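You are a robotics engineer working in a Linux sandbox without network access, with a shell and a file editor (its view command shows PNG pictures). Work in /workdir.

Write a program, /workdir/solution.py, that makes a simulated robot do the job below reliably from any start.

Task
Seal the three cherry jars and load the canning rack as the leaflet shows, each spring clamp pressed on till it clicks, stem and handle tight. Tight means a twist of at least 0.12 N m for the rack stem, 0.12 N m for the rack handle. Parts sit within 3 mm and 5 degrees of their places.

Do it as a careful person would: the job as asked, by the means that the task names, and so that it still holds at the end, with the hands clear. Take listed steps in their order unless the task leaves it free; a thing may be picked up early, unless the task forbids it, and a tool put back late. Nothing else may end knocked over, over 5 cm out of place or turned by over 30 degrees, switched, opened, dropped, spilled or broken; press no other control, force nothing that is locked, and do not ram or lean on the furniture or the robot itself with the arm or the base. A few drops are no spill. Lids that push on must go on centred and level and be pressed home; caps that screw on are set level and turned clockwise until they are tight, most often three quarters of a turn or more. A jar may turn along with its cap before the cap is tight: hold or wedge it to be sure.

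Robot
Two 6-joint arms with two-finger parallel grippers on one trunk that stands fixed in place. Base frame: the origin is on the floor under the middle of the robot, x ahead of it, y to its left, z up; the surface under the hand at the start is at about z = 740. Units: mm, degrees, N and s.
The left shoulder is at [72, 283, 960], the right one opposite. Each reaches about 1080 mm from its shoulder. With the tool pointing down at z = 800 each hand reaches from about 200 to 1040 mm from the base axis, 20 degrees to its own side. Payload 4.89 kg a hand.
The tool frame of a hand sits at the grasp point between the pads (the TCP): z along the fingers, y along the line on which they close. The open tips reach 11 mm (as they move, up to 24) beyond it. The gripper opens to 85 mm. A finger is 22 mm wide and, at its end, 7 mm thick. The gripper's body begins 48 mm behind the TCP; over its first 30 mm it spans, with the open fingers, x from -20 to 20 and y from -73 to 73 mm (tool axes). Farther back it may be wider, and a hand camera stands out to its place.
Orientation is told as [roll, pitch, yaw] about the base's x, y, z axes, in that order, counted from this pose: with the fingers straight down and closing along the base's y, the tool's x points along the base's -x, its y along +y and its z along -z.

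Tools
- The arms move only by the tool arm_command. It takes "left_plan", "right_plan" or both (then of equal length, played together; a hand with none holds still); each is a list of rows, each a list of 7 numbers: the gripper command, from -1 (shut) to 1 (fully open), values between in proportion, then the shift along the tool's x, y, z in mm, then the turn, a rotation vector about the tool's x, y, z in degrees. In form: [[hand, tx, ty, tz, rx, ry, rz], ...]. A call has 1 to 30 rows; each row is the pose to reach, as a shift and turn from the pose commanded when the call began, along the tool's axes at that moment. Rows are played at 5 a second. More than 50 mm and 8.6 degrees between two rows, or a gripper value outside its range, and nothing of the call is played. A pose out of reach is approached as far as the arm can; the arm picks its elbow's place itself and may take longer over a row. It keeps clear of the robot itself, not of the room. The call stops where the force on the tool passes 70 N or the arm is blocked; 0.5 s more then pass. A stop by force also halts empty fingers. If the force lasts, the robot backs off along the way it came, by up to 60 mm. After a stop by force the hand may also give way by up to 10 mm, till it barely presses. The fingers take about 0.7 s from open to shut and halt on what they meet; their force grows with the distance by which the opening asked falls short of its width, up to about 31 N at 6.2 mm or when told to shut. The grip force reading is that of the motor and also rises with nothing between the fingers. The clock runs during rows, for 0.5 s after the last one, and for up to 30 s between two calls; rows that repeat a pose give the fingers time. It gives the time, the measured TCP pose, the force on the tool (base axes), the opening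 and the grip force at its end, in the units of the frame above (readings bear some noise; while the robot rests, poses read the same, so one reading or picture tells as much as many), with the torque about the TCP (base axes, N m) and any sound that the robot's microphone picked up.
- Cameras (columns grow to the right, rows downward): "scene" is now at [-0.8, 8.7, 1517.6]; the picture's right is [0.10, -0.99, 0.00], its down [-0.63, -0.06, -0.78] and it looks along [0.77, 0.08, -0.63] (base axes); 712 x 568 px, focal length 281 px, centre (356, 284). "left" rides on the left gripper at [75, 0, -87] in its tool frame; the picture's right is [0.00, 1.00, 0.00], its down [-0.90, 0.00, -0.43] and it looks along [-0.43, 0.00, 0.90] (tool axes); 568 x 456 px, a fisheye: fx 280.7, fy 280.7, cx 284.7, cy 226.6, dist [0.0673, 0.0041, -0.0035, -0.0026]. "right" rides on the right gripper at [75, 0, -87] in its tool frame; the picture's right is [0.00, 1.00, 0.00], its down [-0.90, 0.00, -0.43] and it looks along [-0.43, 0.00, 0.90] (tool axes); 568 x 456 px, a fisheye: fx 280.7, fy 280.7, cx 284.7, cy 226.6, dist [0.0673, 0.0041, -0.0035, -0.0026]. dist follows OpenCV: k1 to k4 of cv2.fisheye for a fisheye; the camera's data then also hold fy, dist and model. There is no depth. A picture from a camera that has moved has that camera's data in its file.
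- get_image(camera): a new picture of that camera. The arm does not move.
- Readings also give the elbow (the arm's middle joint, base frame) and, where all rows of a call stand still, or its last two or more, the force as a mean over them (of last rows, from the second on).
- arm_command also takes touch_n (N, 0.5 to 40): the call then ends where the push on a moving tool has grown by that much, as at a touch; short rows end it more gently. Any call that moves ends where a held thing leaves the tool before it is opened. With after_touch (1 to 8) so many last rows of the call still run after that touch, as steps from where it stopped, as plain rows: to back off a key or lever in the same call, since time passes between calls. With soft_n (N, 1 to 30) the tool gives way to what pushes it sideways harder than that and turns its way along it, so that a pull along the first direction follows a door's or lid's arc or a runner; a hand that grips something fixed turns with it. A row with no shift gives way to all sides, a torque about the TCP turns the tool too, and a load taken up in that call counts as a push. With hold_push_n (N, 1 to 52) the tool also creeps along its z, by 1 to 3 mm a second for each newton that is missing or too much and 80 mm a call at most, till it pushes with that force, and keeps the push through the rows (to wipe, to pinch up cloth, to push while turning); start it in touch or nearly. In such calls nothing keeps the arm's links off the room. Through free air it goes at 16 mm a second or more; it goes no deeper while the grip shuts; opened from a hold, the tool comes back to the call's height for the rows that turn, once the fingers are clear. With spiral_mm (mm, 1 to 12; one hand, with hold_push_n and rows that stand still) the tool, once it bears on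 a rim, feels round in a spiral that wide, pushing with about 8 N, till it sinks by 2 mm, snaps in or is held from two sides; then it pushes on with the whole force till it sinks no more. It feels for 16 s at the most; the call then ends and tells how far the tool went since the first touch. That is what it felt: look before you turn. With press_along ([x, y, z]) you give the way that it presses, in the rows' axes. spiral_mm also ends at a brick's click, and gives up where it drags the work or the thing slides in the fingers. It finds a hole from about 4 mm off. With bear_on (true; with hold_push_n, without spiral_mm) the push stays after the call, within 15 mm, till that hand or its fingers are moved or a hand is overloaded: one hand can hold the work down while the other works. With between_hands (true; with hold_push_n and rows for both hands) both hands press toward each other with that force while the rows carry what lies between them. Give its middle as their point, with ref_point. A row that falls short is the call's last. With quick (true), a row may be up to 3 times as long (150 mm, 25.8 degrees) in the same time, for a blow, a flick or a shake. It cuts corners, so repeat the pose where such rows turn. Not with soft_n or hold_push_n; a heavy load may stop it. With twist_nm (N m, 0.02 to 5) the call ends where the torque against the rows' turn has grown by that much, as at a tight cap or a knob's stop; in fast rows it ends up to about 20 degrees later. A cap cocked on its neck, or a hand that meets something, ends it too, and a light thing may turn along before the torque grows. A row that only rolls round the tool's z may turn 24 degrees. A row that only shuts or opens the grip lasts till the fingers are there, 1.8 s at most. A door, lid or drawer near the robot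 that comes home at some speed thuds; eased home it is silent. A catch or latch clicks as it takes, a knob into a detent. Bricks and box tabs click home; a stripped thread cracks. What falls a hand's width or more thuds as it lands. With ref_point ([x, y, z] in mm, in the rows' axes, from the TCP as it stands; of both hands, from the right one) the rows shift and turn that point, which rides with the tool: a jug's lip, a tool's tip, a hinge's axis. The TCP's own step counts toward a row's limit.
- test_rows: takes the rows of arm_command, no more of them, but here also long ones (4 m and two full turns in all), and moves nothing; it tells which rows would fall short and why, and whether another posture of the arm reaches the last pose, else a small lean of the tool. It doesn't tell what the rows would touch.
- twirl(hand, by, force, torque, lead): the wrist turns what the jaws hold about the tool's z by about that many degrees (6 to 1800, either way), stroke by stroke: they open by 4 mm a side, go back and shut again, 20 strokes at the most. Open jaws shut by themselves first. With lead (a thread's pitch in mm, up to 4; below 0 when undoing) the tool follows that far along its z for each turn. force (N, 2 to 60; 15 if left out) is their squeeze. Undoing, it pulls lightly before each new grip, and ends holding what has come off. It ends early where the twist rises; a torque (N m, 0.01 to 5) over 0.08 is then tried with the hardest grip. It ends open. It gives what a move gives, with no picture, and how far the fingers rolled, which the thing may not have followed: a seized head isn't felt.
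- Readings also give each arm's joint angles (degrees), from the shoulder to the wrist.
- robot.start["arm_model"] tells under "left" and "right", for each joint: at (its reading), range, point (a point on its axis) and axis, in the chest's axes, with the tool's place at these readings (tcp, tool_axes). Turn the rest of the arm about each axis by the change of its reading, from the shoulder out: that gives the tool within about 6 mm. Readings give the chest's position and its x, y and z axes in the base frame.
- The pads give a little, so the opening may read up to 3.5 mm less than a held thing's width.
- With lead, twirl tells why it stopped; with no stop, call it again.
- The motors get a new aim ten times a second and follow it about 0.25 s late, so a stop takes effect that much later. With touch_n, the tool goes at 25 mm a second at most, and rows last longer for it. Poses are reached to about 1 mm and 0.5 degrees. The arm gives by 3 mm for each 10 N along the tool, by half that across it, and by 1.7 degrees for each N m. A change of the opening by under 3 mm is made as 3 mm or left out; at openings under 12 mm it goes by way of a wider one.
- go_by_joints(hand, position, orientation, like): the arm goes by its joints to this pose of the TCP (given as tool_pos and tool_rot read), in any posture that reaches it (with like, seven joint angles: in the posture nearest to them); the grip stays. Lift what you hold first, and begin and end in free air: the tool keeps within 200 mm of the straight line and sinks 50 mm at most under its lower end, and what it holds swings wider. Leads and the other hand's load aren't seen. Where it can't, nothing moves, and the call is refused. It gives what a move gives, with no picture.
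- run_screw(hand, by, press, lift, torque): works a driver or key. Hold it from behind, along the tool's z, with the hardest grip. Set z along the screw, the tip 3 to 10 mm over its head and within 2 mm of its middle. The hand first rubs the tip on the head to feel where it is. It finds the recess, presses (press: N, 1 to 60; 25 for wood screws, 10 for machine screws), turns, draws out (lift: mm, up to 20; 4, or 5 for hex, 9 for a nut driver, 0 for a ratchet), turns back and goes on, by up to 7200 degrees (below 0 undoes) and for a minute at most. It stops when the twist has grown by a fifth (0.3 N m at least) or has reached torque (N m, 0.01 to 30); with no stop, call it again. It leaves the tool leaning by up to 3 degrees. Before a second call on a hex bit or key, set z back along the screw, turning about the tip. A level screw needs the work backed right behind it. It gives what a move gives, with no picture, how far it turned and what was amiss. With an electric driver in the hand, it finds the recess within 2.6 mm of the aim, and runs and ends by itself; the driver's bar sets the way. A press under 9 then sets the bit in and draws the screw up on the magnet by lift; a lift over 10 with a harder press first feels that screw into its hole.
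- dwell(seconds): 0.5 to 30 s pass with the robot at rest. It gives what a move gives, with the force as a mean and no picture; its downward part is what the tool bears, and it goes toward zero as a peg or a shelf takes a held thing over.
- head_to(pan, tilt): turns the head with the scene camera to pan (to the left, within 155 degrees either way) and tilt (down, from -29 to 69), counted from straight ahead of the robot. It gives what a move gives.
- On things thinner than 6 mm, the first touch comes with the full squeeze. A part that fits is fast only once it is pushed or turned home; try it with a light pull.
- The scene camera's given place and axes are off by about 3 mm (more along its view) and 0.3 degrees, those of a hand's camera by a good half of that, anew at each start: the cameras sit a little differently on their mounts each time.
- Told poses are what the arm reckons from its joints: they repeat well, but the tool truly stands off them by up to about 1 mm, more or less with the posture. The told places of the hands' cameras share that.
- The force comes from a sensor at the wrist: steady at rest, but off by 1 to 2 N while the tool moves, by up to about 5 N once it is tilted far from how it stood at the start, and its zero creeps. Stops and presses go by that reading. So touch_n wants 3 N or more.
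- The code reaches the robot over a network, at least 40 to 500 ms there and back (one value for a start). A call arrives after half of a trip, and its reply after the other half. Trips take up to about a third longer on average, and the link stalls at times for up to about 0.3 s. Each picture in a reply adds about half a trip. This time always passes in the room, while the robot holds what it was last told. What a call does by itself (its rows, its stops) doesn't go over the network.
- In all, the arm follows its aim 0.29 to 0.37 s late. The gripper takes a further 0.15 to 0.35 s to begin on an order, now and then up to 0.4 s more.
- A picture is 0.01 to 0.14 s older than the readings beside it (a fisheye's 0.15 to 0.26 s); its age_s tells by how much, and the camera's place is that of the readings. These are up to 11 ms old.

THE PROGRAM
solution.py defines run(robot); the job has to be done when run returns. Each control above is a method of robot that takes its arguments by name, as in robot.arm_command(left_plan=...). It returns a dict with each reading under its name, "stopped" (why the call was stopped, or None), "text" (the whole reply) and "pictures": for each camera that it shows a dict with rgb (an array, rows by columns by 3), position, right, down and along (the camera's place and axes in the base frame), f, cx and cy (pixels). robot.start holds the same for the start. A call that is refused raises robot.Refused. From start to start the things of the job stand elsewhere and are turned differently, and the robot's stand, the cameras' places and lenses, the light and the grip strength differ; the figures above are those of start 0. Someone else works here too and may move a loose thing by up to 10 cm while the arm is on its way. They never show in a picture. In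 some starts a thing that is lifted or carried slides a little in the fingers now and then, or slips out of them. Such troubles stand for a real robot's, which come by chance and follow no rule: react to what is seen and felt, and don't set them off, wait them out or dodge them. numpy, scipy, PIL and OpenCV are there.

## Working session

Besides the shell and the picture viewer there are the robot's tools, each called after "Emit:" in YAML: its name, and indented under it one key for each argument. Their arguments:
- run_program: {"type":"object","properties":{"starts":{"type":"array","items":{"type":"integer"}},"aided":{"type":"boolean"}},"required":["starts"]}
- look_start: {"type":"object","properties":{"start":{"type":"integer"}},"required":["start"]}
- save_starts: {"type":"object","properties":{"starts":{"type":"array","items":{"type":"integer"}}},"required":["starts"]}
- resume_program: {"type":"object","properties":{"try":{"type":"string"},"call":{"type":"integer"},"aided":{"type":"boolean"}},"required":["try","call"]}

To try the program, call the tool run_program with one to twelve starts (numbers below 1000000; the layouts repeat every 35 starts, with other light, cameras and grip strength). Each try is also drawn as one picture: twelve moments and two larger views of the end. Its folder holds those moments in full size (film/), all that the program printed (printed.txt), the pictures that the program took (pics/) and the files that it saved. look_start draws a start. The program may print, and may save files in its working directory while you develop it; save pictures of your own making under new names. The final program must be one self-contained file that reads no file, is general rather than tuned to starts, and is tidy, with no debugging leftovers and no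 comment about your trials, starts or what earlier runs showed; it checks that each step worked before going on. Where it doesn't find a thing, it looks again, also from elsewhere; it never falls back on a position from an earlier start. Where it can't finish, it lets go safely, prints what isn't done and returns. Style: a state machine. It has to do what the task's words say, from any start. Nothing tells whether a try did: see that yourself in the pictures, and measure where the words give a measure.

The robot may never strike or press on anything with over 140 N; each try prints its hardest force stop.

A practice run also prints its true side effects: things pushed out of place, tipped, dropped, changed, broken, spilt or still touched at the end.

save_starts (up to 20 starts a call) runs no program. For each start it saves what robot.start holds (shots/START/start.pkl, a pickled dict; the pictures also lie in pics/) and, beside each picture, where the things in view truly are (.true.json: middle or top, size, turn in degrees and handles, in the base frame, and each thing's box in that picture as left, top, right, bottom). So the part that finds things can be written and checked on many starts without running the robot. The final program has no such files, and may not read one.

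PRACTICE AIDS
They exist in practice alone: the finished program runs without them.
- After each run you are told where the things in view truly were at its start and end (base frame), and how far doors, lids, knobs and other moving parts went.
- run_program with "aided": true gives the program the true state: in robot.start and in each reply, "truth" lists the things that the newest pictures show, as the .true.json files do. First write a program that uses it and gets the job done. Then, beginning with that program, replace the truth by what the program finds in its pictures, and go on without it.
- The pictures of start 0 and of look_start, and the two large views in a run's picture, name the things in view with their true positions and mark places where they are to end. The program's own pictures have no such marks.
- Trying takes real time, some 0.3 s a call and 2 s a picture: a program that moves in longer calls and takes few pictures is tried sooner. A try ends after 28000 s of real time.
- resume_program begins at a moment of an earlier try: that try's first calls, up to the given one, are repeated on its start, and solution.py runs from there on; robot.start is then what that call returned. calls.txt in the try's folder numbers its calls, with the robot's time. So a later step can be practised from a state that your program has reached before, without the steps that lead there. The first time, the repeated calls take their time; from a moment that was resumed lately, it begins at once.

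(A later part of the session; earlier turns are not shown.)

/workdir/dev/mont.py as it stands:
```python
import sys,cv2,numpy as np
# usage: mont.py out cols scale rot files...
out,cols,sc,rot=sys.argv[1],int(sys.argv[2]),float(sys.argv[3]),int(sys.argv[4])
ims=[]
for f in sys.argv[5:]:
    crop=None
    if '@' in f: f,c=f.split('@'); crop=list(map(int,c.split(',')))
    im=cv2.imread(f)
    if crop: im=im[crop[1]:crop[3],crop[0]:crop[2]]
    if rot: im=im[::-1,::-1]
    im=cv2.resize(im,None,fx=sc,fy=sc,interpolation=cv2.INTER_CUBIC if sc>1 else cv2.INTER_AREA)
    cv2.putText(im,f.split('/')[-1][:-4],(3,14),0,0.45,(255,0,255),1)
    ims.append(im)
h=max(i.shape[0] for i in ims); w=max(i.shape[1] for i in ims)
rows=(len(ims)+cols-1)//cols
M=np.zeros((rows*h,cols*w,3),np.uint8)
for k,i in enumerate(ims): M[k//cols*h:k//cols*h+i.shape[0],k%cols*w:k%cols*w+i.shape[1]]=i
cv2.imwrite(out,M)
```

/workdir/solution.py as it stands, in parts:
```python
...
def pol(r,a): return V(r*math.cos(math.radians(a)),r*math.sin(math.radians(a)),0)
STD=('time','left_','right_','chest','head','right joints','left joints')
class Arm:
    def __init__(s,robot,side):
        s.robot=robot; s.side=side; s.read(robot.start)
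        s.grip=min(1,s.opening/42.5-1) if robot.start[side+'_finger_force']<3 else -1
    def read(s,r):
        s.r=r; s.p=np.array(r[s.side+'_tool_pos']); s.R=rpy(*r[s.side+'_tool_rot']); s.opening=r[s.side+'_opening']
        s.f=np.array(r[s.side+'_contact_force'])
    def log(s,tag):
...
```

Emit:
run_program:
  starts: [6]
  aided: true

```text
start 6: the program ran to its end; ended at 51 s after 40 calls; force stops 0; side effects: none; picture: runs/006_start6/film.png
truly, at the start (base frame, mm): canning rack middle [827.0, 24.0, 752.0], turned -98.0 degrees; cherry jar middle [700.0, 451.0, 785.0], turned -128.0 degrees; rubber ring middle [719.0, 346.0, 757.0], turned 180.0 degrees; glass lid middle [723.0, 258.0, 753.0], turned -90.0 degrees; cherry jar middle [823.0, 431.0, 785.0], turned -90.0 degrees; rubber ring middle [819.0, 346.0, 757.0], turned 180.0 degrees; glass lid middle [809.0, 231.0, 753.0], turned -149.0 degrees; cherry jar middle [960.0, 469.0, 785.0], turned 3.0 degrees; rubber ring middle [919.0, 346.0, 757.0], turned 180.0 degrees; glass lid middle [907.0, 221.0, 753.0], turned 54.0 degrees; retainer wheel middle [764.0, -345.0, 754.0], turned 81.0 degrees; spring clamp middle [715.0, -160.0, 768.0], turned -90.0 degrees; spring clamp middle [770.0, -160.0, 768.0], turned -90.0 degrees; spring clamp middle [910.0, -225.0, 755.0], turned -29.0 degrees; rack stem middle [925.0, -160.0, 802.0], turned -90.0 degrees; rack handle middle [912.0, -317.0, 764.0], turned 31.0 degrees
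truly, at the end (base frame, mm): canning rack middle [716.0, 32.0, 752.0], turned -90.0 degrees; cherry jar middle [700.0, 451.0, 785.0], turned -128.0 degrees; rubber ring middle [719.0, 346.0, 757.0], turned 180.0 degrees; glass lid middle [723.0, 258.0, 753.0], turned -90.0 degrees; cherry jar middle [823.0, 431.0, 785.0], turned -90.0 degrees; rubber ring middle [819.0, 346.0, 757.0], turned 180.0 degrees; glass lid middle [809.0, 231.0, 753.0], turned -149.0 degrees; cherry jar middle [960.0, 469.0, 785.0], turned 3.0 degrees; rubber ring middle [919.0, 346.0, 757.0], turned 180.0 degrees; glass lid middle [907.0, 221.0, 753.0], turned 54.0 degrees; retainer wheel middle [764.0, -345.0, 754.0], turned 81.0 degrees; spring clamp middle [715.0, -160.0, 768.0], turned -90.0 degrees; spring clamp middle [770.0, -160.0, 768.0], turned -90.0 degrees; spring clamp middle [910.0, -225.0, 755.0], turned -29.0 degrees; rack stem middle [925.0, -160.0, 802.0], turned -90.0 degrees; rack handle middle [912.0, -317.0, 764.0], turned 31.0 degrees
 of reach, approached as far as the arm can: row 1 (row 1: joint 6 at its end (1 is at the shoulder); short by 14.0 mm and 8.0 degrees)
{'stopped': None, 'text': 'every row is in reach', 'every row is in reach': '', 'truth': [{'name': 'canning rack', 'centre': [716.0, 32.0, 752.0], 'size': [190.0, 190.0, 24.0], 'yaw': -90.0, 'tilt': 0, 'foot_top_z': [740.0, 764.0]}, {'name': 'cherry jar', 'centre': [700.0, 451.0, 785.0], 'size': [56.0, 56.0, 74.0], 'yaw': -128.0, 'tilt': 0, 'foot_top_z': [748.0, 821.0]}, {'name': 'rubber ring', 'centre': [719.0, 346.0, 757.0], 'size': [64.0, 56.0, 2.0], 'yaw': 180.0, 'tilt': 0, 'foot_top_z': [756.0, 758.0]}, {'name': 'glass lid', 'centre': [723.0, 258.0, 753.0], 'size': [56.0, 56.0, 11.0], 'yaw': -90.0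, 'tilt': 0, 'foot_top_z': [748.0, 759.0]}, {'name': 'cherry jar', 'centre': [823.0, 431.0, 785.0], 'size': [56.0, 56.0, 74.0], 'yaw': -90.0, 'tilt': 0, 'foot_top_z': [748.0, 821.0]}, {'name': 'rubber ring', 'centre': [819.0, 346.0, 757.0], 'size': [64.0, 56.0, 2.0], 'yaw': 180.0, 'tilt': 0, 'foot_top_z': [756.0, 758.0]}, {'name': 'glass lid', 'centre': [809.0, 231.0, 753.0], 'size': [56.0, 56.0, 11.0], 'yaw': -149.0, 'tilt': 0, 'foot_top_z': [748.0, 759.0]}, {'name': 'cherry jar', 'centre': [960.0, 469.0, 785.0], 'size': [56.0, 56.0, 74.0], 'yaw': 3.0, 'tilt': 0, 'foot_top_z': [748.0, 821.0]}, {'name': 'rubber ring', 'centre': [919.0, 346.0, 757.0], 'size': [64.0, 56.0, 2.0], 'yaw': 180.0, 'tilt': 0, 'foot_top_z': [756.0, 758.0]}, {'name': 'glass lid', 'centre': [907.0, 221.0, 753.0], 'size': [56.0, 56.0, 11.0], 'yaw': 54.0, 'tilt': 0, 'foot_top_z': [748.0, 759.0]}, {'name': 'retainer wheel', 'centre': [764.0, -345.0, 754.0], 'size': [120.0, 120.0, 12.0], 'yaw': 81.0, 'tilt': 0, 'foot_top_z': [748.0, 760.0]}, {'name': 'spring clamp', 'centre': [715.0, -160.0, 768.0], 'size': [67.0, 14.0, 36.0], 'yaw': -90.0, 'tilt': 0, 'foot_top_z': [750.0, 786.0]}, {'name': 'spring clamp', 'centre': [770.0, -160.0, 768.0], 'size': [67.0, 14.0, 36.0], 'yaw': -90.0, 'tilt': 0, 'foot_top_z': [750.0, 786.0]}, {'name': 'spring clamp', 'centre': [910.0, -225.0, 755.0], 'size': [67.0, 14.0, 36.0], 'yaw': -29.0, 'tilt': 90, 'foot_top_z': [748.0, 762.0]}, {'name': 'rack stem', 'centre': [925.0, -160.0, 802.0], 'size': [20.0, 23.0, 108.0], 'yaw': -90.0, 'tilt': 0, 'foot_top_z': [748.0, 856.0]}, {'name': 'rack handle', 'centre': [912.0, -317.0, 764.0], 'size': [40.0, 38.0, 32.0], 'yaw': 31.0, 'tilt': 0, 'foot_top_z': [748.0, 780.0]}], 'pictures': {}}
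```

```bash
cd /workdir; cut -c1-330 runs/006_start6/printed.txt | head -30
```

```text
shut       t2 r [ 550.  -260.1 1016.3] [0. 0. 0.] F [-0.2  0.   0.1] M [0.0, -0.02, 0.0] op 0.0 27.4
above/2    t7 r [600.7 -99.7 774.4] [0. 0. 0.] F [0.2 0.2 0.4] M [-0.04, 0.01, 0.01] op 0.0 27.5
table      t9 r [599.6 -99.6 763.8] [0. 0. 0.] F [0.  1.  0.7] M [-0.15, -0.02, 0.01] op 0.0 27.4 stopped in row 8 (right hand): the force on the tool changed by as much as was asked; the commanded pose now lies on the row's line, as far along as the tool got
table60    t16 r [600.3 -99.5 758.8] [0. 0. 0.] F [-0.2  0.8  1.6] M [-0.13, -0.07, 0.02] op 60.5 0.7 stopped in row 10 (right hand): the force on the tool changed by as much as was asked; the commanded pose now lies on the row's line, as far along as the tool got
collar/2   t25 r [772.7  32.  768.2] [ 0.3 -0.2 -8. ] F [ 0.1 -0.1  0. ] M [0.0, 0.02, -0.02] op 85.3 0.1
grip       t27 r [772.5  31.5 767.7] [ 0.2 -0.2 -7.9] F [ 0.6  0.8 -0.2] M [-0.44, -0.02, 0.12] op 60.9 33.5
drag       t30 r [712.7  31.9 766.2] [ 0.2 -0.3 -7.9] F [1.8 0.8 0.4] M [-0.02, -0.02, 0.0] op 60.9 33.9
drag       t32 r [652.5  32.2 766.6] [-0.2 -0.1 -0.3] F [ 1.   1.2 -0.1] M [-0.26, -0.1, 0.05] op 60.9 33.6
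open       t34 r [652.6  32.3 767.7] [-0.2 -0.1 -0.3] F [-0.5  0.1  0. ] M [-0.01, -0.05, 0.0] op 85.3 0.0
     canning rack [716.0, 32.0, 752.0] -90.0 0 [740.0, 764.0]
     rack stem [925.0, -160.0, 802.0] -90.0 0 [748.0, 856.0]
     rack handle [912.0, -317.0, 764.0] 31.0 0 [748.0, 780.0]
cal        t36 r [716.5  32.5 869.3] [-0.2  0.6  0.3] F [-0.3  0.4 -0.5] M [-0.06, -0.03, 0.02] op 85.3 0.1
cal        t40 r [716.6  32.5 869.8] [-0.2 -0.2 90.2] F [0.1 0.7 1.1] M [-0.11, 0.01, 0.0] op 85.3 0.0
cal        t43 r [715.2  32.6 869.8] [   0.1    0.2 -159.6] F [-0.2  0.9  0.7] M [-0.13, -0.04, 0.01] op 85.3 0.0 right hand out of reach, approached as far as the arm can: row 15 (row 15: joint 6 at its end (1 is at the shoulder); short by 1.0 mm and 7.0 degrees)
cal        t44 r [716.5  32.5 870.1] [   0.1    0.2 -164.9] F [0.  1.3 0.5] M [-0.2, 0.0, 0.0] op 85.3 0.0
cal        t46 r [715.2  34.4 867.4] [   2.1   -1.1 -158.9] F [-0.1  0.6  0.1] M [-0.08, -0.03, -0.01] op 85.3 0.0 right hand out of reach, approached as far as the arm can: row 2 (row 2: joint 6 at its end (1 is at the shoulder); short by 4.0 mm and 9.0 degrees)
stem       t48 r [715.2  34.3 867.4] [   2.6   -1.3 -159. ] F [0.  0.5 0.2] M [-0.07, 0.0, 0.0] op 85.3 0.0 right hand out of reach, approached as far as the arm can: row 1 (row 1: joint 6 at its end (1 is at the shoulder); short by 13.0 mm and 8.0 degrees)
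stem       t50 r [715.2  34.4 867.4] [   2.6   -1.3 -159. ] F [ 0.   0.6 -0.1] M [-0.08, 0.0, 0.0] op 50.3 0.0 right hand out of reach, approached as far as the arm can: row 1 (row 1: joint 6 at its end (1 is at the shoulder); short by 14.0 mm and 8.0 degrees)
stem       t51 r [715.9  34.4 867.2] [   2.6   -1.3 -159. ] F [-0.2  0.5  0.2] M [-0.06, -0.04, -0.01] op 50.3 0.2 right hand out of reach, approached as far as the arm can: row 1 (row 1: joint 6 at its end (1 is at the shoulder); short by 14.0 mm and 8.0 degrees)
{'stopped': None, 'text': 'every row is in reach', 'every row is in reach': '', 'truth': [{'name': 'canning rack', 'centre': [716.0, 32.0, 752.0], 'size': [190.0, 190.0, 24.0], 'yaw': -90.0, 'tilt': 0, 'foot_top_z': [740.0, 764.0]}, {'name': 'cherry jar', 'centre': [700.0, 451.0, 785.0], 'size': [56.0, 56.0, 74.0], 'yaw': -128.0
```

```bash
cd /workdir
cat > dev/base2.py <<'E'
import math, pickle, json
import numpy as np, cv2
from scipy.spatial.transform import Rotation as Rot
np.set_printoptions(precision=1,suppress=True,linewidth=200)
R0 = np.diag([-1.0, 1.0, -1.0])
def rpy(r,p,y): return Rot.from_euler('xyz',[r,p,y],degrees=True).as_matrix()@R0
def to_rpy(R): return Rot.from_matrix(R@R0).as_euler('xyz',degrees=True)
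def V(*a): return np.array(a,float)
def pol(r,a): return V(r*math.cos(math.radians(a)),r*math.sin(math.radians(a)),0)
def rot(axis,deg): return Rot.from_rotvec(np.asarray(axis,float)*math.radians(deg)).as_matrix()
Z=V(0,0,1)
def ik(side,p,R):
    sg=1 if side=='left' else -1
    w=p-242*R[:,2]-V(60,420*sg,960)
    d=math.hypot(w[0],w[1]); psi=math.atan2(w[1],w[0])+sg*math.asin(min(1,134/d))
    e=V(math.cos(psi),math.sin(psi),0); n=V(-e[1],e[0],0)
    a=np.cross(R[:,2],n); s5=np.linalg.norm(a); a/=s5
    w1=w-100*a
    span=math.hypot(w1@e,w1[2])
    q6=sg*math.degrees(math.atan2(-(a@R[:,1]),-(a@R[:,0])))*-1
    return span,math.degrees(math.asin(min(1,s5))),q6
STD=('time','left_','right_','chest','head','right joints','left joints')
class Arm:
    def __init__(s,robot,side):
        s.robot=robot; s.side=side; s.read(robot.start)
        s.grip=min(1,s.opening/42.5-1) if robot.start[side+'_finger_force']<3 else -1
    def read(s,r):
        s.r=r; s.p=np.array(r[s.side+'_tool_pos']); s.R=rpy(*r[s.side+'_tool_rot']); s.opening=r[s.side+'_opening']
        s.f=np.array(r[s.side+'_contact_force'])
    def log(s,tag):
        r=s.r; ex=[l.replace('; the commanded pose now lies on the row\'s line, as far along as the tool got','').replace('the force on the tool changed by as much as was asked','touch') for l in r['text'].split('\n') if not l.startswith(STD)]
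        print('%-8s t%.0f'%(tag,r['time']),s.side[0],s.p,to_rpy(s.R),'F',s.f,'M',r[s.side+'_moment'],'op',s.opening,r[s.side+'_finger_force'],*ex)
    def path(s,p,R,step,astep):
        w=Rot.from_matrix(s.R.T@R).as_rotvec(degrees=True)
        q0=ik(s.side,s.p,s.R)[2]; qs=[q0]
        for t in np.linspace(0,1,13)[1:]:
            qs.append(ik(s.side,s.p+(p-s.p)*t,s.R@Rot.from_rotvec(w*t,degrees=True).as_matrix())[2])
        end=np.unwrap(qs,period=360)[-1]
        extra=(qs[-1]-end)*(-1 if s.side=='left' else 1)*-1
        n=max(1,int(math.ceil(max(np.linalg.norm(p-s.p)/step,np.linalg.norm(w+V(0,0,extra))/astep))))
        while True:
            P=[(s.p+(p-s.p)*t,s.R@Rot.from_rotvec(w*t,degrees=True).as_matrix()@rot(Z,extra*t)) for t in np.arange(n+1)/n]
            if max(Rot.from_matrix(a[1].T@b[1]).magnitude() for a,b in zip(P,P[1:]))<math.radians(8.3): return P[1:]
            n+=1
    def row(s,p,R): return [float(s.grip),*map(float,s.R.T@(p-s.p)),*map(float,Rot.from_matrix(s.R.T@R).as_rotvec(degrees=True))]
    def cmd(s,rows,**kw):
        r=s.robot.arm_command(**{s.side+'_plan':rows},**kw); s.read(r); return r
    def move(s,p=None,R=None,step=45,astep=8,tag=None,**kw):
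        p=s.p if p is None else np.array(p,float); R=s.R if R is None else R
        P=s.path(p,R,step,astep)
        while P:
            n=20 if Rot.from_matrix(s.R.T@P[min(len(P)-1,19)][1]).magnitude()>1.2 else 30
            r=s.cmd([s.row(*q) for q in P[:n]],**kw); P=P[n:]
            if r['stopped']: break
        if tag or r['stopped'] or 'out of reach' in r['text']: s.log(tag or 'STOP')
        return r
    def fine(s,p,R=None,tag=None):
        R=s.R if R is None else R
        s.move(p,R)
        for k in range(3):
            if np.linalg.norm(s.p-p)<0.35: break
            s.move(p,R)
        if tag: s.log(tag+'/%d'%k)
    def jaw(s,mm,tag=None):
        s.grip=float(np.clip(mm/42.5-1,-1,1)); s.cmd([[s.grip,0,0,0,0,0,0]]*2)
        if tag: s.log(tag)
    def call(s,name,tag=None,**kw):
        r=getattr(s.robot,name)(**kw); s.read(r); s.log(tag or name); return r
    def pic(s):
        r=s.robot.get_image(camera=s.side); s.truth=r.get('truth'); return r['pictures'][s.side]
    def show(s,*names):
        T=s.r['truth']
        for t in T:
            if any(n in t['name'] for n in names): print('    ',t['name'],t['centre'],t['yaw'],t['tilt'],t['foot_top_z'])
    def see(s,*names):
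        s.pic(); s.r['truth']=s.truth; s.show(*names); return s.truth
def look(A,target,dist,pitch,yaw=0):
    R=rpy(0,pitch,yaw); al=R@np.array([-0.43,0,0.903]); cam=np.array(target)-al*dist
    A.move(cam-R@np.array([75,0,-87.]),R)
E
cd dev; python3 - <<'E'
from base2 import *
for s in (0,3,21):
    d=pickle.load(open(f'../shots/{s}/start.pkl','rb'))
    for side in('left','right'):
        sp,s5,q6=ik(side,V(*d[side+'_tool_pos']),rpy(*d[side+'_tool_rot']))
        print(side,d[side+'_joint angles'],sp,180-math.degrees(math.acos((425**2+392**2-sp**2)/2/425/392)),s5,q6)
print(ik('right',V(919.9, 0.6, 950.3),rpy(-0.3, -65.0, 0.3)),'[23.2, 61.2, 0.0, 59.6, 184.0, 110.9, 10.1]')
print(ik('right',V(716,32,870),rpy(0,0,-165)))
E
```

```text
left [-5.0, 12.3, 0.0, 94.0, 106.3, 90.0, -5.0] 557.9005225611005 93.96434477204404 90.0 5.017581550319581
right [-0.9, 0.9, 0.0, 107.0, 107.8, 90.0, -1.0] 486.6139786901578 107.01395109022936 89.99826521073334 0.9940098775888024
left [5.1, 10.9, 0.0, 88.9, 99.7, 90.0, 5.1] 583.9042151646967 88.8555331293827 89.99999914622636 -5.107649797004953
right [-0.7, 16.3, 0.0, 85.9, 102.2, 90.0, -0.6] 598.4585473063081 85.89298608887806 90.0 0.5647395911121291
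left [-48.3, -16.2, 0.0, 123.6, 107.5, 90.0, -48.3] 386.82225161339545 123.65523909468936 90.0 48.228619121588665
right [-1.6, -4.5, 0.0, 106.1, 101.7, 90.0, -1.6] 491.4389912527883 106.16721236576001 89.99999914622636 1.582882191806505
(709.3234588050042, 69.03058037572772, -10.154753765686435) [23.2, 61.2, 0.0, 59.6, 184.0, 110.9, 10.1]
(701.9469634855436, 89.99999914622636, 170.11572997699216)
```

```bash
cd /workdir; python3 - <<'E'
s=open('dev/base2.py').read()
s=s.replace("q6=sg*math.degrees(math.atan2(-(a@R[:,1]),-(a@R[:,0])))*-1","q6=math.degrees(math.atan2(a@R[:,1],-(a@R[:,0])))")
s=s.replace("extra=(qs[-1]-end)*(-1 if s.side=='left' else 1)*-1","extra=qs[-1]-end")
open('dev/base2.py','w').write(s)
E
cat dev/base2.py > solution.py; cat >> solution.py <<'E'
def run(robot):
    L=Arm(robot,'left'); A=Arm(robot,'right')
    c=V(827,24,0); yaw=-98
    seat=c+pol(55,yaw-90)
    A.move(seat+V(0,0,850),rpy(0,0,-8)); A.fine(seat+V(0,0,768),rpy(0,0,-8))
    A.jaw(0)
    A.move(V(585,40,768),rpy(0,0,0),step=15,tag='drag')
    A.jaw(85); A.move(A.p+V(0,0,100)); T=A.see('canning')
    c=V(*[t for t in T if t['name']=='canning rack'][0]['centre']); c[2]=0
    for y in (0,90,-90,180):
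        A.move(c+V(0,0,870),rpy(0,0,y),tag='cal'); A.pic()
    A.move(c+V(0,0,820),rpy(0,-30,-45),tag='cal'); A.pic()
    R=rpy(0,0,0)
    p=V(600,-200,850); A.move(p,R)
    for k in range(4):
        A.move(p,R); print('corr',A.p-p)
    for d in (0.3,0.3,0.3,0.3,-0.3,-0.3,-0.3,1,1,-1,-1):
        q=A.p.copy(); A.cmd([[1,-d,d,-d,0,0,0]]); print(d,A.p-q)
    for k in range(3):
        q=A.p.copy(); A.cmd([[1,0,0,0,0,0,0]]*3); print('still',A.p-q)
    for y in (0,90,-90,180):
        L.move(c+V(0,0,870),rpy(0,0,y),tag='cal'); L.pic()
    L.move(c+V(0,0,820),rpy(0,-30,45),tag='cal'); L.pic()
    L.move(V(500,400,950),R)
    A.move(V(880,-160,900),R); A.jaw(50); A.move(V(915,-160,870),R,tag='stem'); A.fine(V(925,-160,822),R,tag='stem'); A.pic()
    A.jaw(0,'grip'); A.pic(); A.move(A.p+V(0,0,25),step=5,tag='lift'); A.move(V(880,-160,900),R); A.see('stem')
    A.move(c+V(0,0,870),R);A.fine(c+V(0,0,845),R,'over'); A.see('stem','canning')
    A.move(c+V(0,0,820),R,step=2,touch_n=4,tag='down'); A.see('stem','canning')
E
```

```text
(no output)
```

Emit:
run_program:
  starts: [6]
  aided: true

```text
start 6: the program crashed; ended at 22 s after 18 calls; force stops 0; side effects: none; picture: runs/007_start6/film.png
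truly, at the start (base frame, mm): canning rack middle [827.0, 24.0, 752.0], turned -98.0 degrees; cherry jar middle [700.0, 451.0, 785.0], turned -128.0 degrees; rubber ring middle [719.0, 346.0, 757.0], turned 180.0 degrees; glass lid middle [723.0, 258.0, 753.0], turned -90.0 degrees; cherry jar middle [823.0, 431.0, 785.0], turned -90.0 degrees; rubber ring middle [819.0, 346.0, 757.0], turned 180.0 degrees; glass lid middle [809.0, 231.0, 753.0], turned -149.0 degrees; cherry jar middle [960.0, 469.0, 785.0], turned 3.0 degrees; rubber ring middle [919.0, 346.0, 757.0], turned 180.0 degrees; glass lid middle [907.0, 221.0, 753.0], turned 54.0 degrees; retainer wheel middle [764.0, -345.0, 754.0], turned 81.0 degrees; spring clamp middle [715.0, -160.0, 768.0], turned -90.0 degrees; spring clamp middle [770.0, -160.0, 768.0], turned -90.0 degrees; spring clamp middle [910.0, -225.0, 755.0], turned -29.0 degrees; rack stem middle [925.0, -160.0, 802.0], turned -90.0 degrees; rack handle middle [912.0, -317.0, 764.0], turned 31.0 degrees
truly, at the end (base frame, mm): canning rack middle [881.0, 52.0, 752.0], turned -91.0 degrees; cherry jar middle [700.0, 451.0, 785.0], turned -128.0 degrees; rubber ring middle [719.0, 346.0, 757.0], turned 180.0 degrees; glass lid middle [723.0, 258.0, 753.0], turned -90.0 degrees; cherry jar middle [823.0, 431.0, 785.0], turned -90.0 degrees; rubber ring middle [819.0, 346.0, 757.0], turned 180.0 degrees; glass lid middle [809.0, 231.0, 753.0], turned -149.0 degrees; cherry jar middle [960.0, 469.0, 785.0], turned 3.0 degrees; rubber ring middle [919.0, 346.0, 757.0], turned 180.0 degrees; glass lid middle [907.0, 221.0, 753.0], turned 54.0 degrees; retainer wheel middle [764.0, -345.0, 754.0], turned 81.0 degrees; spring clamp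 middle [715.0, -160.0, 768.0], turned -90.0 degrees; spring clamp middle [770.0, -160.0, 768.0], turned -90.0 degrees; spring clamp middle [910.0, -225.0, 755.0], turned -29.0 degrees; rack stem middle [925.0, -160.0, 802.0], turned -90.0 degrees; rack handle middle [912.0, -317.0, 764.0], turned 31.0 degrees
drag     t12 r [585.5  40.2 768.4] [ 0.2  0.  -0.6] F [ 0.3 -0.1  0.3] M [0.0, 0.03, 0.0] op 0.0 26.4
     canning rack [881.0, 52.0, 752.0] -91.0 0 [740.0, 764.0]
cal      t18 r [843.   49.5 868.6] [ 0.2  0.  -0.2] F [-0.8  0.8  0.5] M [-0.13, -0.11, 0.0] op 84.7 0.0 right hand out of reach, approached as far as the arm can: row 7 (row 7: joint 3 at its end (1 is at the shoulder); short by 38.0 mm and 0.0 degrees)
cal      t19 r [845.6  48.8 867.9] [ 0.3 -0.3 11.1] F [-0.6  1.1  0.4] M [-0.17, -0.08, 0.0] op 84.7 0.0 right hand out of reach, approached as far as the arm can: row 2 (row 2: joint 3 at its end (1 is at the shoulder); short by 4.0 mm and 4.0 degrees)
cal      t20 r [847.9  48.3 867.6] [ 0.4 -0.6 -0.5] F [-0.3  0.4  0.7] M [-0.06, -0.05, 0.0] op 84.7 0.1 right hand out of reach, approached as far as the arm can: row 2 (row 2: joint 3 at its end (1 is at the shoulder); short by 3.0 mm and 4.0 degrees)
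Traceback (most recent call last):
  File "solution.py", line 90, in run
    A.move(c+V(0,0,870),rpy(0,0,y),tag='cal'); A.pic()
    ~~~~~~^^^^^^^^^^^^^^^^^^^^^^^^^^^^^^^^^^^
  File "solution.py", line 53, in move
    r=s.cmd([s.row(*q) for q in P[:n]],**kw); P=P[n:]
  File "solution.py", line 47, in cmd
    r=s.robot.arm_command(**{s.side+'_plan':rows},**kw); s.read(r); return r
Refused: row 1 steps farther than a row can; nothing moved
```

```bash
cd /workdir; cat runs/007_start6/calls.txt | tr '\n' ';'; ls runs/007_start6/film; F=runs/007_start6/film; python3 dev/mont.py v/a.png 3 2 0 $(ls $F/*.png | head -6 | sed 's/$/@230,200,480,340/')
```

```text
1 2.6 s arm_command;2 3.7 s arm_command;3 4.6 s arm_command;4 5.5 s arm_command;5 6.4 s arm_command;6 8.5 s arm_command;7 11.9 s arm_command;8 13.8 s arm_command;9 15.1 s arm_command;10 15.2 s get_image;11 17.6 s arm_command;12 17.7 s get_image;13 18.9 s arm_command;14 19.0 s get_image;15 20.1 s arm_command;16 20.3 s get_image;17 21.8 s arm_command;00_0s.png
01_0s.png
02_6s.png
03_6s.png
04_6s.png
05_12s.png
06_12s.png
07_18s.png
08_18s.png
09_18s.png
10_22s.png
11_22s.png
```

View /workdir/v/a.png

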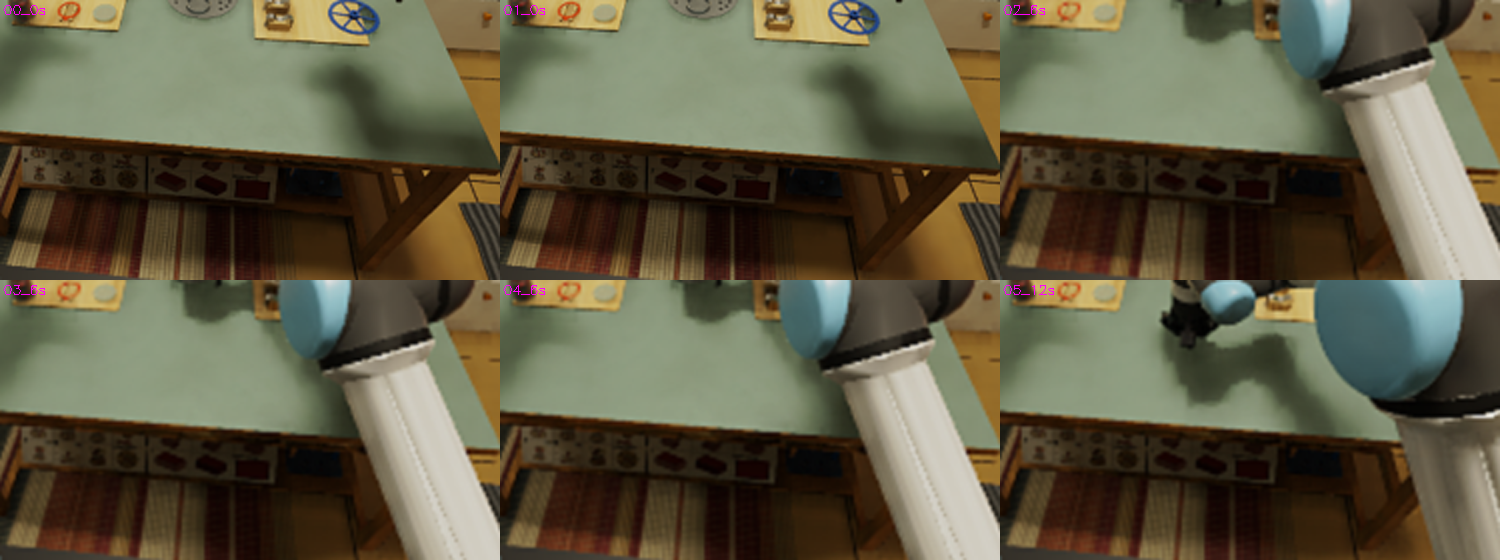

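```bash
cd /workdir; python3 - <<'E'
s=open('solution.py').read()
a=s.index("    seat=c+pol(55,yaw-90)"); b=s.index("    A.jaw(0)\n")
s=s[:a]+'''    for k in range(2):
        seat=c+pol(55,yaw-90)
        A.move(seat+V(0,0,830),rpy(0,0,yaw+90)); t=[t for t in A.see('canning') if t['name']=='canning rack'][0]
        c=V(*t['centre'][:2],0); yaw=t['yaw']
    A.fine(seat+V(0,0,768))
'''+s[b:]
open('solution.py','w').write(s)
E
```

```text
(no output)
```

Emit:
run_program:
  starts: [6]
  aided: true

```text
start 6: the program ran to its end; ended at 114 s after 79 calls; force stops 0; side effects: canning stem is still touched; picture: runs/008_start6/film.png
truly, at the start (base frame, mm): canning rack middle [827.0, 24.0, 752.0], turned -98.0 degrees; cherry jar middle [700.0, 451.0, 785.0], turned -128.0 degrees; rubber ring middle [719.0, 346.0, 757.0], turned 180.0 degrees; glass lid middle [723.0, 258.0, 753.0], turned -90.0 degrees; cherry jar middle [823.0, 431.0, 785.0], turned -90.0 degrees; rubber ring middle [819.0, 346.0, 757.0], turned 180.0 degrees; glass lid middle [809.0, 231.0, 753.0], turned -149.0 degrees; cherry jar middle [960.0, 469.0, 785.0], turned 3.0 degrees; rubber ring middle [919.0, 346.0, 757.0], turned 180.0 degrees; glass lid middle [907.0, 221.0, 753.0], turned 54.0 degrees; retainer wheel middle [764.0, -345.0, 754.0], turned 81.0 degrees; spring clamp middle [715.0, -160.0, 768.0], turned -90.0 degrees; spring clamp middle [770.0, -160.0, 768.0], turned -90.0 degrees; spring clamp middle [910.0, -225.0, 755.0], turned -29.0 degrees; rack stem middle [925.0, -160.0, 802.0], turned -90.0 degrees; rack handle middle [912.0, -317.0, 764.0], turned 31.0 degrees
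truly, at the end (base frame, mm): canning rack middle [689.0, 36.0, 752.0], turned -93.0 degrees; cherry jar middle [700.0, 451.0, 785.0], turned -128.0 degrees; rubber ring middle [719.0, 346.0, 757.0], turned 180.0 degrees; glass lid middle [723.0, 258.0, 753.0], turned -90.0 degrees; cherry jar middle [823.0, 431.0, 785.0], turned -90.0 degrees; rubber ring middle [819.0, 346.0, 757.0], turned 180.0 degrees; glass lid middle [809.0, 231.0, 753.0], turned -149.0 degrees; cherry jar middle [960.0, 469.0, 785.0], turned 3.0 degrees; rubber ring middle [919.0, 346.0, 757.0], turned 180.0 degrees; glass lid middle [907.0, 221.0, 753.0], turned 54.0 degrees; retainer wheel middle [764.0, -345.0, 754.0], turned 81.0 degrees; spring clamp middle [715.0, -160.0, 768.0], turned -90.0 degrees; spring clamp middle [770.0, -160.0, 768.0], turned -90.0 degrees; spring clamp middle [910.0, -225.0, 755.0], turned -29.0 degrees; rack stem middle [689.0, 36.0, 811.0], turned -90.0 degrees; rack handle middle [912.0, -317.0, 764.0], turned 31.0 degrees
commanded pose is now the measured one
     canning rack [689.0, 36.0, 752.0] -93.0 0 [740.0, 764.0]
cal      t21 r [689.6  36.7 869.6] [-0.1  0.1  0.3] F [ 0.2  0.8 -0.4] M [-0.12, 0.03, 0.01] op 85.3 0.1
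cal      t24 r [689.2  36.4 869.8] [ 0.  -0.2 90. ] F [-0.3  0.4  0.1] M [-0.07, -0.04, 0.01] op 85.3 0.1
cal      t30 r [688.4  36.5 870.4] [ -0.1   0.3 -90.1] F [-0.4  1.   0. ] M [-0.14, -0.07, 0.01] op 85.3 0.0
cal      t39 r [688.9  36.3 869.8] [ -0.1  -0.2 179.8] F [0.  0.9 0.3] M [-0.12, -0.02, 0.0] op 85.3 0.1
cal      t46 r [688.7  36.  820.5] [  0. -30. -45.] F [-1.6 -0.5  0.2] M [0.07, -0.14, 0.09] op 85.3 0.0
corr [ 0.6 -0.4 -0.2]
corr [0.8 0.9 0.8]
corr [-0.8 -0.1 -0.7]
corr [0.4 0.  0.6]
0.3 [-0.1  0.  -0.1]
0.3 [1.1 0.1 1.1]
0.3 [-0.2  0.7 -0.1]
0.3 [ 0.   0.  -0.1]
-0.3 [0. 0. 0.]
-0.3 [ 0. -1.  0.]
-0.3 [-1.2  0.1 -1.1]
1 [1.5 1.2 1.6]
1 [0.8 1.1 0.6]
-1 [-0.7 -0.9 -0.9]
-1 [-1.  -1.3 -0.8]
still [0.1 0.  0.1]
still [0. 0. 0.]
still [0. 0. 0.]
cal      t68 l [688.6  35.4 870.1] [0.2 0.1 0. ] F [-0.3  0.3  0.6] M [-0.08, -0.07, -0.01] op 85.3 0.1
cal      t71 l [689.2  36.2 869.8] [-0.1  0.3 90.1] F [-0.5 -0.4 -0.2] M [0.05, -0.09, -0.01] op 85.3 0.0
cal      t78 l [689.2  36.  869.7] [  0.    0.3 -90.1] F [ 0.1  0.2 -0.2] M [-0.05, -0.01, -0.01] op 85.3 0.1
cal      t81 l [688.5  35.8 870.2] [  -0.1    0.3 -179.9] F [ 0.2 -0.1 -0.1] M [0.0, 0.0, 0.0] op 85.3 0.1
cal      t88 l [688.4  36.  819.9] [  0.3 -29.8  44.8] F [-0.3 -0.1  1.5] M [-0.08, -0.05, 0.05] op 85.3 0.0
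stem     t96 r [ 914.5 -160.   869.8] [0.1 0.  0.2] F [-0.2  0.3  0.8] M [-0.03, -0.03, 0.02] op 50.3 0.0
stem/2   t100 r [ 925.3 -160.4  822.1] [-0.4 -0.1  0.2] F [0.2 0.2 0.5] M [-0.03, 0.04, -0.01] op 50.3 0.1
grip     t102 r [ 925.4 -160.4  822.2] [-0.4 -0.1  0.2] F [0.  0.5 0.6] M [-0.04, 0.01, -0.01] op 20.1 34.2
lift     t104 r [ 925.2 -160.8  847.5] [-0.4 -0.1  0.2] F [-0.2  1.  -1.2] M [-0.14, -0.03, 0.0] op 20.1 33.8
     rack stem [880.0, -160.0, 879.0] -90.0 0 [825.0, 933.0]
over/2   t111 r [689.3  36.1 844.4] [ 0.2 -0.2  0.2] F [-0.1  1.  -0.1] M [-0.14, -0.02, 0.01] op 20.1 33.7
     canning rack [689.0, 36.0, 752.0] -93.0 0 [740.0, 764.0]
     rack stem [689.0, 36.0, 824.0] -90.0 0 [770.0, 878.0]
down     t114 r [689.3  36.2 831.6] [ 0.1  0.3 -0.3] F [-0.6  0.2  1.8] M [-0.13, 0.03, 0.02] op 20.1 34.2 stopped in row 10 (right hand): touch
     canning rack [689.0, 36.0, 752.0] -93.0 0 [740.0, 764.0]
     rack stem [689.0, 36.0, 811.0] -90.0 0 [757.0, 865.0]
```

```bash
cd /workdir; head -8 runs/008_start6/printed.txt | cut -c1-400; tail -3 runs/008_start6/calls.txt
```

```text
     canning rack [827.0, 24.0, 752.0] -98.0 0 [740.0, 764.0]
     canning rack [827.0, 24.0, 752.0] -98.0 0 [740.0, 764.0]
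drag     t15 r [587.7  39.7 770.9] [ 0.  -0.2 -0.2] F [-2.2 -1.3  3.9] M [-0.05, -0.06, 0.01] op 0.0 24.3 stopped in row 13 (right hand): the held thing left the tool; the commanded pose is now the measured one
     canning rack [689.0, 36.0, 752.0] -93.0 0 [740.0, 764.0]
cal      t21 r [689.6  36.7 869.6] [-0.1  0.1  0.3] F [ 0.2  0.8 -0.4] M [-0.12, 0.03, 0.01] op 85.3 0.1
cal      t24 r [689.2  36.4 869.8] [ 0.  -0.2 90. ] F [-0.3  0.4  0.1] M [-0.07, -0.04, 0.01] op 85.3 0.1
cal      t30 r [688.4  36.5 870.4] [ -0.1   0.3 -90.1] F [-0.4  1.   0. ] M [-0.14, -0.07, 0.01] op 85.3 0.0
cal      t39 r [688.9  36.3 869.8] [ -0.1  -0.2 179.8] F [0.  0.9 0.3] M [-0.12, -0.02, 0.0] op 85.3 0.1
77 111.0 s get_image
78 113.6 s arm_command
79 113.7 s get_image
```

```bash
cd /workdir; cat dev/base2.py > solution.py; cat >> solution.py <<'E'
def run(robot):
    A=Arm(robot,'right'); A.grip=-1
    for k in range(5):
        A.call('twirl',hand='right',by=360,force=30,torque=0.25,lead=2.0); A.see('stem','canning')
E
```

```text
(no output)
```

Emit:
resume_program:
  try: "runs/008_start6"
  call: 78
  aided: true

```text
start 6: the program ran to its end; ended at 252 s after 10 calls; force stops 0; side effects: none; picture: runs/009_start6/film.png
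truly, at the start (base frame, mm): canning rack middle [827.0, 24.0, 752.0], turned -98.0 degrees; cherry jar middle [700.0, 451.0, 785.0], turned -128.0 degrees; rubber ring middle [719.0, 346.0, 757.0], turned 180.0 degrees; glass lid middle [723.0, 258.0, 753.0], turned -90.0 degrees; cherry jar middle [823.0, 431.0, 785.0], turned -90.0 degrees; rubber ring middle [819.0, 346.0, 757.0], turned 180.0 degrees; glass lid middle [809.0, 231.0, 753.0], turned -149.0 degrees; cherry jar middle [960.0, 469.0, 785.0], turned 3.0 degrees; rubber ring middle [919.0, 346.0, 757.0], turned 180.0 degrees; glass lid middle [907.0, 221.0, 753.0], turned 54.0 degrees; retainer wheel middle [764.0, -345.0, 754.0], turned 81.0 degrees; spring clamp middle [715.0, -160.0, 768.0], turned -90.0 degrees; spring clamp middle [770.0, -160.0, 768.0], turned -90.0 degrees; spring clamp middle [910.0, -225.0, 755.0], turned -29.0 degrees; rack stem middle [925.0, -160.0, 802.0], turned -90.0 degrees; rack handle middle [912.0, -317.0, 764.0], turned 31.0 degrees
truly, at the end (base frame, mm): canning rack middle [686.0, 37.0, 752.0], turned -102.0 degrees; cherry jar middle [700.0, 451.0, 785.0], turned -128.0 degrees; rubber ring middle [719.0, 346.0, 757.0], turned 180.0 degrees; glass lid middle [723.0, 258.0, 753.0], turned -90.0 degrees; cherry jar middle [823.0, 431.0, 785.0], turned -90.0 degrees; rubber ring middle [819.0, 346.0, 757.0], turned 180.0 degrees; glass lid middle [809.0, 231.0, 753.0], turned -149.0 degrees; cherry jar middle [960.0, 469.0, 785.0], turned 3.0 degrees; rubber ring middle [919.0, 346.0, 757.0], turned 180.0 degrees; glass lid middle [907.0, 221.0, 753.0], turned 54.0 degrees; retainer wheel middle [764.0, -345.0, 754.0], turned 81.0 degrees; spring clamp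 middle [715.0, -160.0, 768.0], turned -90.0 degrees; spring clamp middle [770.0, -160.0, 768.0], turned -90.0 degrees; spring clamp middle [910.0, -225.0, 755.0], turned -29.0 degrees; rack stem middle [686.0, 37.0, 806.0], turned -98.0 degrees; rack handle middle [912.0, -317.0, 764.0], turned 31.0 degrees
twirl    t143 r [688.7  36.  830.3] [ 0.1  0.7 -0.3] F [-0.3  0.7 -0.2] M [-0.08, -0.05, 0.0] op 30.9 0.1 fingers rolled: 360.0 strokes: 4
     canning rack [689.0, 36.0, 752.0] -93.0 0 [740.0, 764.0]
     rack stem [689.0, 36.0, 810.0] -90.0 0 [756.0, 864.0]
twirl    t172 r [688.9  36.  828.9] [ 0.1  1.6 -0.4] F [0.2 0.3 0.8] M [-0.06, 0.02, 0.01] op 30.9 0.0 fingers rolled: 360.0 strokes: 4
     canning rack [688.0, 36.0, 752.0] -93.0 0 [740.0, 764.0]
     rack stem [688.0, 36.0, 809.0] -91.0 0 [755.0, 863.0]
twirl    t202 r [689.3  36.4 828.9] [-0.6  2.3 -0.6] F [-0.5  0.9  0.2] M [-0.12, -0.07, 0.01] op 30.9 0.2 fingers rolled: 360.0 strokes: 4
     canning rack [687.0, 36.0, 752.0] -94.0 0 [740.0, 764.0]
     rack stem [687.0, 36.0, 807.0] -91.0 0 [753.0, 862.0]
twirl    t240 r [687.   37.9 831.9] [ 0.7  1.8 59.6] F [-0.1  0.6  0.7] M [-0.08, -0.04, 0.01] op 31.3 0.1 fingers rolled: 360.0 strokes: 4
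     canning rack [686.0, 37.0, 752.0] -96.0 0 [740.0, 764.0]
     rack stem [686.0, 37.0, 806.0] -90.0 0 [752.0, 860.0]
twirl    t252 r [686.8  37.8 832. ] [ 0.1  1.8 52.4] F [-0.2  0.3  0.3] M [-0.02, -0.03, -0.01] op 30.9 0.0 fingers rolled: 1.0 strokes: 2 stopped: the twist at the wrist rose to the torque asked for
     canning rack [686.0, 37.0, 752.0] -102.0 0 [740.0, 764.0]
     rack stem [686.0, 37.0, 806.0] -98.0 0 [752.0, 860.0]
```

```bash
cd /workdir; ls dev runs
cat dev/base2.py > solution.py; cat >> solution.py <<'E'
def run(robot):
    A=Arm(robot,'right'); A.grip=-1
    c=V(689,36,831.5)
    for k in range(7):
        A.jaw(34)
        A.move(c,rpy(0,0,180),astep=8)
        A.fine(c,rpy(0,0,180),'regrip')
        A.jaw(0,'shut')
        for j in range(2):
            r=A.cmd([[-1,0,0,0,0,0,15.0*(i+1)] for i in range(10)],hold_push_n=8,twist_nm=0.25); A.log('turn')
            if r['stopped']: break
        A.see('stem','canning')
        if r['stopped']: break
        c[2]-=1.04
    A.call('dwell',seconds=0.5)
    for j in range(4):
        A.cmd([[-1,0,0,0,0,0,1.0*(i+1)] for i in range(2)]+[[-1,0,0,0,0,0,2]]*2,hold_push_n=10); A.log('more')
    A.jaw(50,'open');A.see('stem','canning')
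E
```

```text
dev:
base0.py
base1.py
base2.py
cam.py
mont.py

runs:
002_start1
004_start0
005_start0
006_start6
007_start6
008_start6
009_start6
```

Emit:
resume_program:
  try: "runs/008_start6"
  call: 78
  aided: true

```text
start 6: the program ran to its end; ended at 223 s after 56 calls; force stops 0; side effects: none; picture: runs/010_start6/film.png
truly, at the start (base frame, mm): canning rack middle [827.0, 24.0, 752.0], turned -98.0 degrees; cherry jar middle [700.0, 451.0, 785.0], turned -128.0 degrees; rubber ring middle [719.0, 346.0, 757.0], turned 180.0 degrees; glass lid middle [723.0, 258.0, 753.0], turned -90.0 degrees; cherry jar middle [823.0, 431.0, 785.0], turned -90.0 degrees; rubber ring middle [819.0, 346.0, 757.0], turned 180.0 degrees; glass lid middle [809.0, 231.0, 753.0], turned -149.0 degrees; cherry jar middle [960.0, 469.0, 785.0], turned 3.0 degrees; rubber ring middle [919.0, 346.0, 757.0], turned 180.0 degrees; glass lid middle [907.0, 221.0, 753.0], turned 54.0 degrees; retainer wheel middle [764.0, -345.0, 754.0], turned 81.0 degrees; spring clamp middle [715.0, -160.0, 768.0], turned -90.0 degrees; spring clamp middle [770.0, -160.0, 768.0], turned -90.0 degrees; spring clamp middle [910.0, -225.0, 755.0], turned -29.0 degrees; rack stem middle [925.0, -160.0, 802.0], turned -90.0 degrees; rack handle middle [912.0, -317.0, 764.0], turned 31.0 degrees
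truly, at the end (base frame, mm): canning rack middle [689.0, 36.0, 752.0], turned -94.0 degrees; cherry jar middle [700.0, 451.0, 785.0], turned -128.0 degrees; rubber ring middle [719.0, 346.0, 757.0], turned 180.0 degrees; glass lid middle [723.0, 258.0, 753.0], turned -90.0 degrees; cherry jar middle [823.0, 431.0, 785.0], turned -90.0 degrees; rubber ring middle [819.0, 346.0, 757.0], turned 180.0 degrees; glass lid middle [809.0, 231.0, 753.0], turned -149.0 degrees; cherry jar middle [960.0, 469.0, 785.0], turned 3.0 degrees; rubber ring middle [919.0, 346.0, 757.0], turned 180.0 degrees; glass lid middle [907.0, 221.0, 753.0], turned 54.0 degrees; retainer wheel middle [764.0, -345.0, 754.0], turned 81.0 degrees; spring clamp middle [715.0, -160.0, 768.0], turned -90.0 degrees; spring clamp middle [770.0, -160.0, 768.0], turned -90.0 degrees; spring clamp middle [910.0, -225.0, 755.0], turned -29.0 degrees; rack stem middle [689.0, 36.0, 806.0], turned -91.0 degrees; rack parts board middle [825.0, -235.0, 757.0], turned -90.0 degrees
.5  0.5  1. ] M [-0.07, -0.08, 0.01] op 33.7 0.0
shut     t165 r [689.1  35.7 829.5] [  0.1   0.  180. ] F [-0.7  0.4  1.1] M [-0.06, -0.1, 0.0] op 20.1 33.6
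turn     t167 r [688.5  35.5 829. ] [-0.   0.1 30.2] F [-1.6 -1.   7.7] M [-0.06, 0.1, 0.03] op 20.1 33.7
turn     t170 r [689.1  36.  828.5] [   0.     0.  -120.2] F [-1.2 -1.   8.4] M [-0.08, 0.14, 0.02] op 20.1 33.8
     canning rack [689.0, 36.0, 752.0] -93.0 0 [740.0, 764.0]
     rack stem [689.0, 36.0, 808.0] 90.0 0 [754.0, 862.0]
regrip/2 t185 r [688.4  36.2 828.6] [  0.    0.3 179.6] F [0.1 0.1 0.9] M [0.0, 0.01, 0.01] op 34.0 0.0
shut     t186 r [688.4  35.9 828.8] [  0.1   0.3 179.6] F [ 0.  -2.   1.1] M [-0.1, 0.03, 0.02] op 20.1 33.5
turn     t189 r [689.1  36.  828.1] [-0.1 -0.1 29.7] F [-1.8 -2.4  8.8] M [-0.09, 0.13, 0.02] op 20.1 33.2
turn     t192 r [688.7  35.6 827.6] [   0.1   -0.1 -120. ] F [-2.2 -4.9  5.9] M [-0.05, 0.04, 0.03] op 20.1 33.4
     canning rack [689.0, 36.0, 752.0] -93.0 0 [740.0, 764.0]
     rack stem [689.0, 36.0, 807.0] 150.0 0 [753.0, 861.0]
regrip/2 t206 r [689.1  36.4 827.5] [  0.2  -0.1 179.9] F [-0.3  0.9  0.3] M [-0.12, -0.04, 0.0] op 34.0 0.2
shut     t208 r [689.1  36.1 827.6] [   0.3   -0.1 -179.6] F [0.3 0.3 0.9] M [-0.24, 0.02, 0.0] op 20.1 33.6
turn     t211 r [688.7  35.9 827. ] [ 0.1  0.1 30.1] F [-1.7 -1.2  8.1] M [-0.14, 0.04, 0.02] op 20.1 33.3
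turn     t213 r [688.5  36.9 825.7] [  0.1   0.1 -62.8] F [-0.4  1.6  1.1] M [-0.05, -0.07, -0.04] op 20.1 33.5 stopped in row 8 (right hand): the torque grew by the amount asked; the commanded pose is now the measured one
     canning rack [689.0, 36.0, 752.0] -94.0 0 [740.0, 764.0]
     rack stem [689.0, 36.0, 806.0] -91.0 0 [752.0, 860.0]
dwell    t214 r [688.6  36.8 825.7] [  0.1   0.1 -62.9] F [-1.7  2.3  1.3] M [-0.03, -0.09, 0.11] op 20.1 33.7
more     t216 r [688.7  36.8 825.6] [  0.2   0.1 -64.1] F [-2.9  1.7  9.4] M [-0.08, 0.08, 0.59] op 20.4 34.0
more     t217 r [688.8  36.7 825.4] [  0.2   0.  -65.9] F [-3.4 -0.3 10.3] M [-0.17, 0.09, 0.64] op 20.7 34.2
more     t219 r [688.7  36.4 825.1] [  0.1  -0.1 -68.3] F [-3.6 -0.3 10.4] M [-0.14, 0.07, 0.54] op 20.7 33.4
more     t220 r [688.8  36.3 824.9] [ -0.   -0.1 -70. ] F [-4.2 -1.   9.8] M [-0.04, 0.01, 0.5] op 21.1 33.9
open     t222 r [688.7  36.3 825. ] [  0.1  -0.1 -69.9] F [-0.7  0.2  1.2] M [-0.03, -0.1, 0.01] op 50.0 0.1
     canning rack [689.0, 36.0, 752.0] -94.0 0 [740.0, 764.0]
     rack stem [689.0, 36.0, 806.0] -91.0 0 [752.0, 860.0]
```

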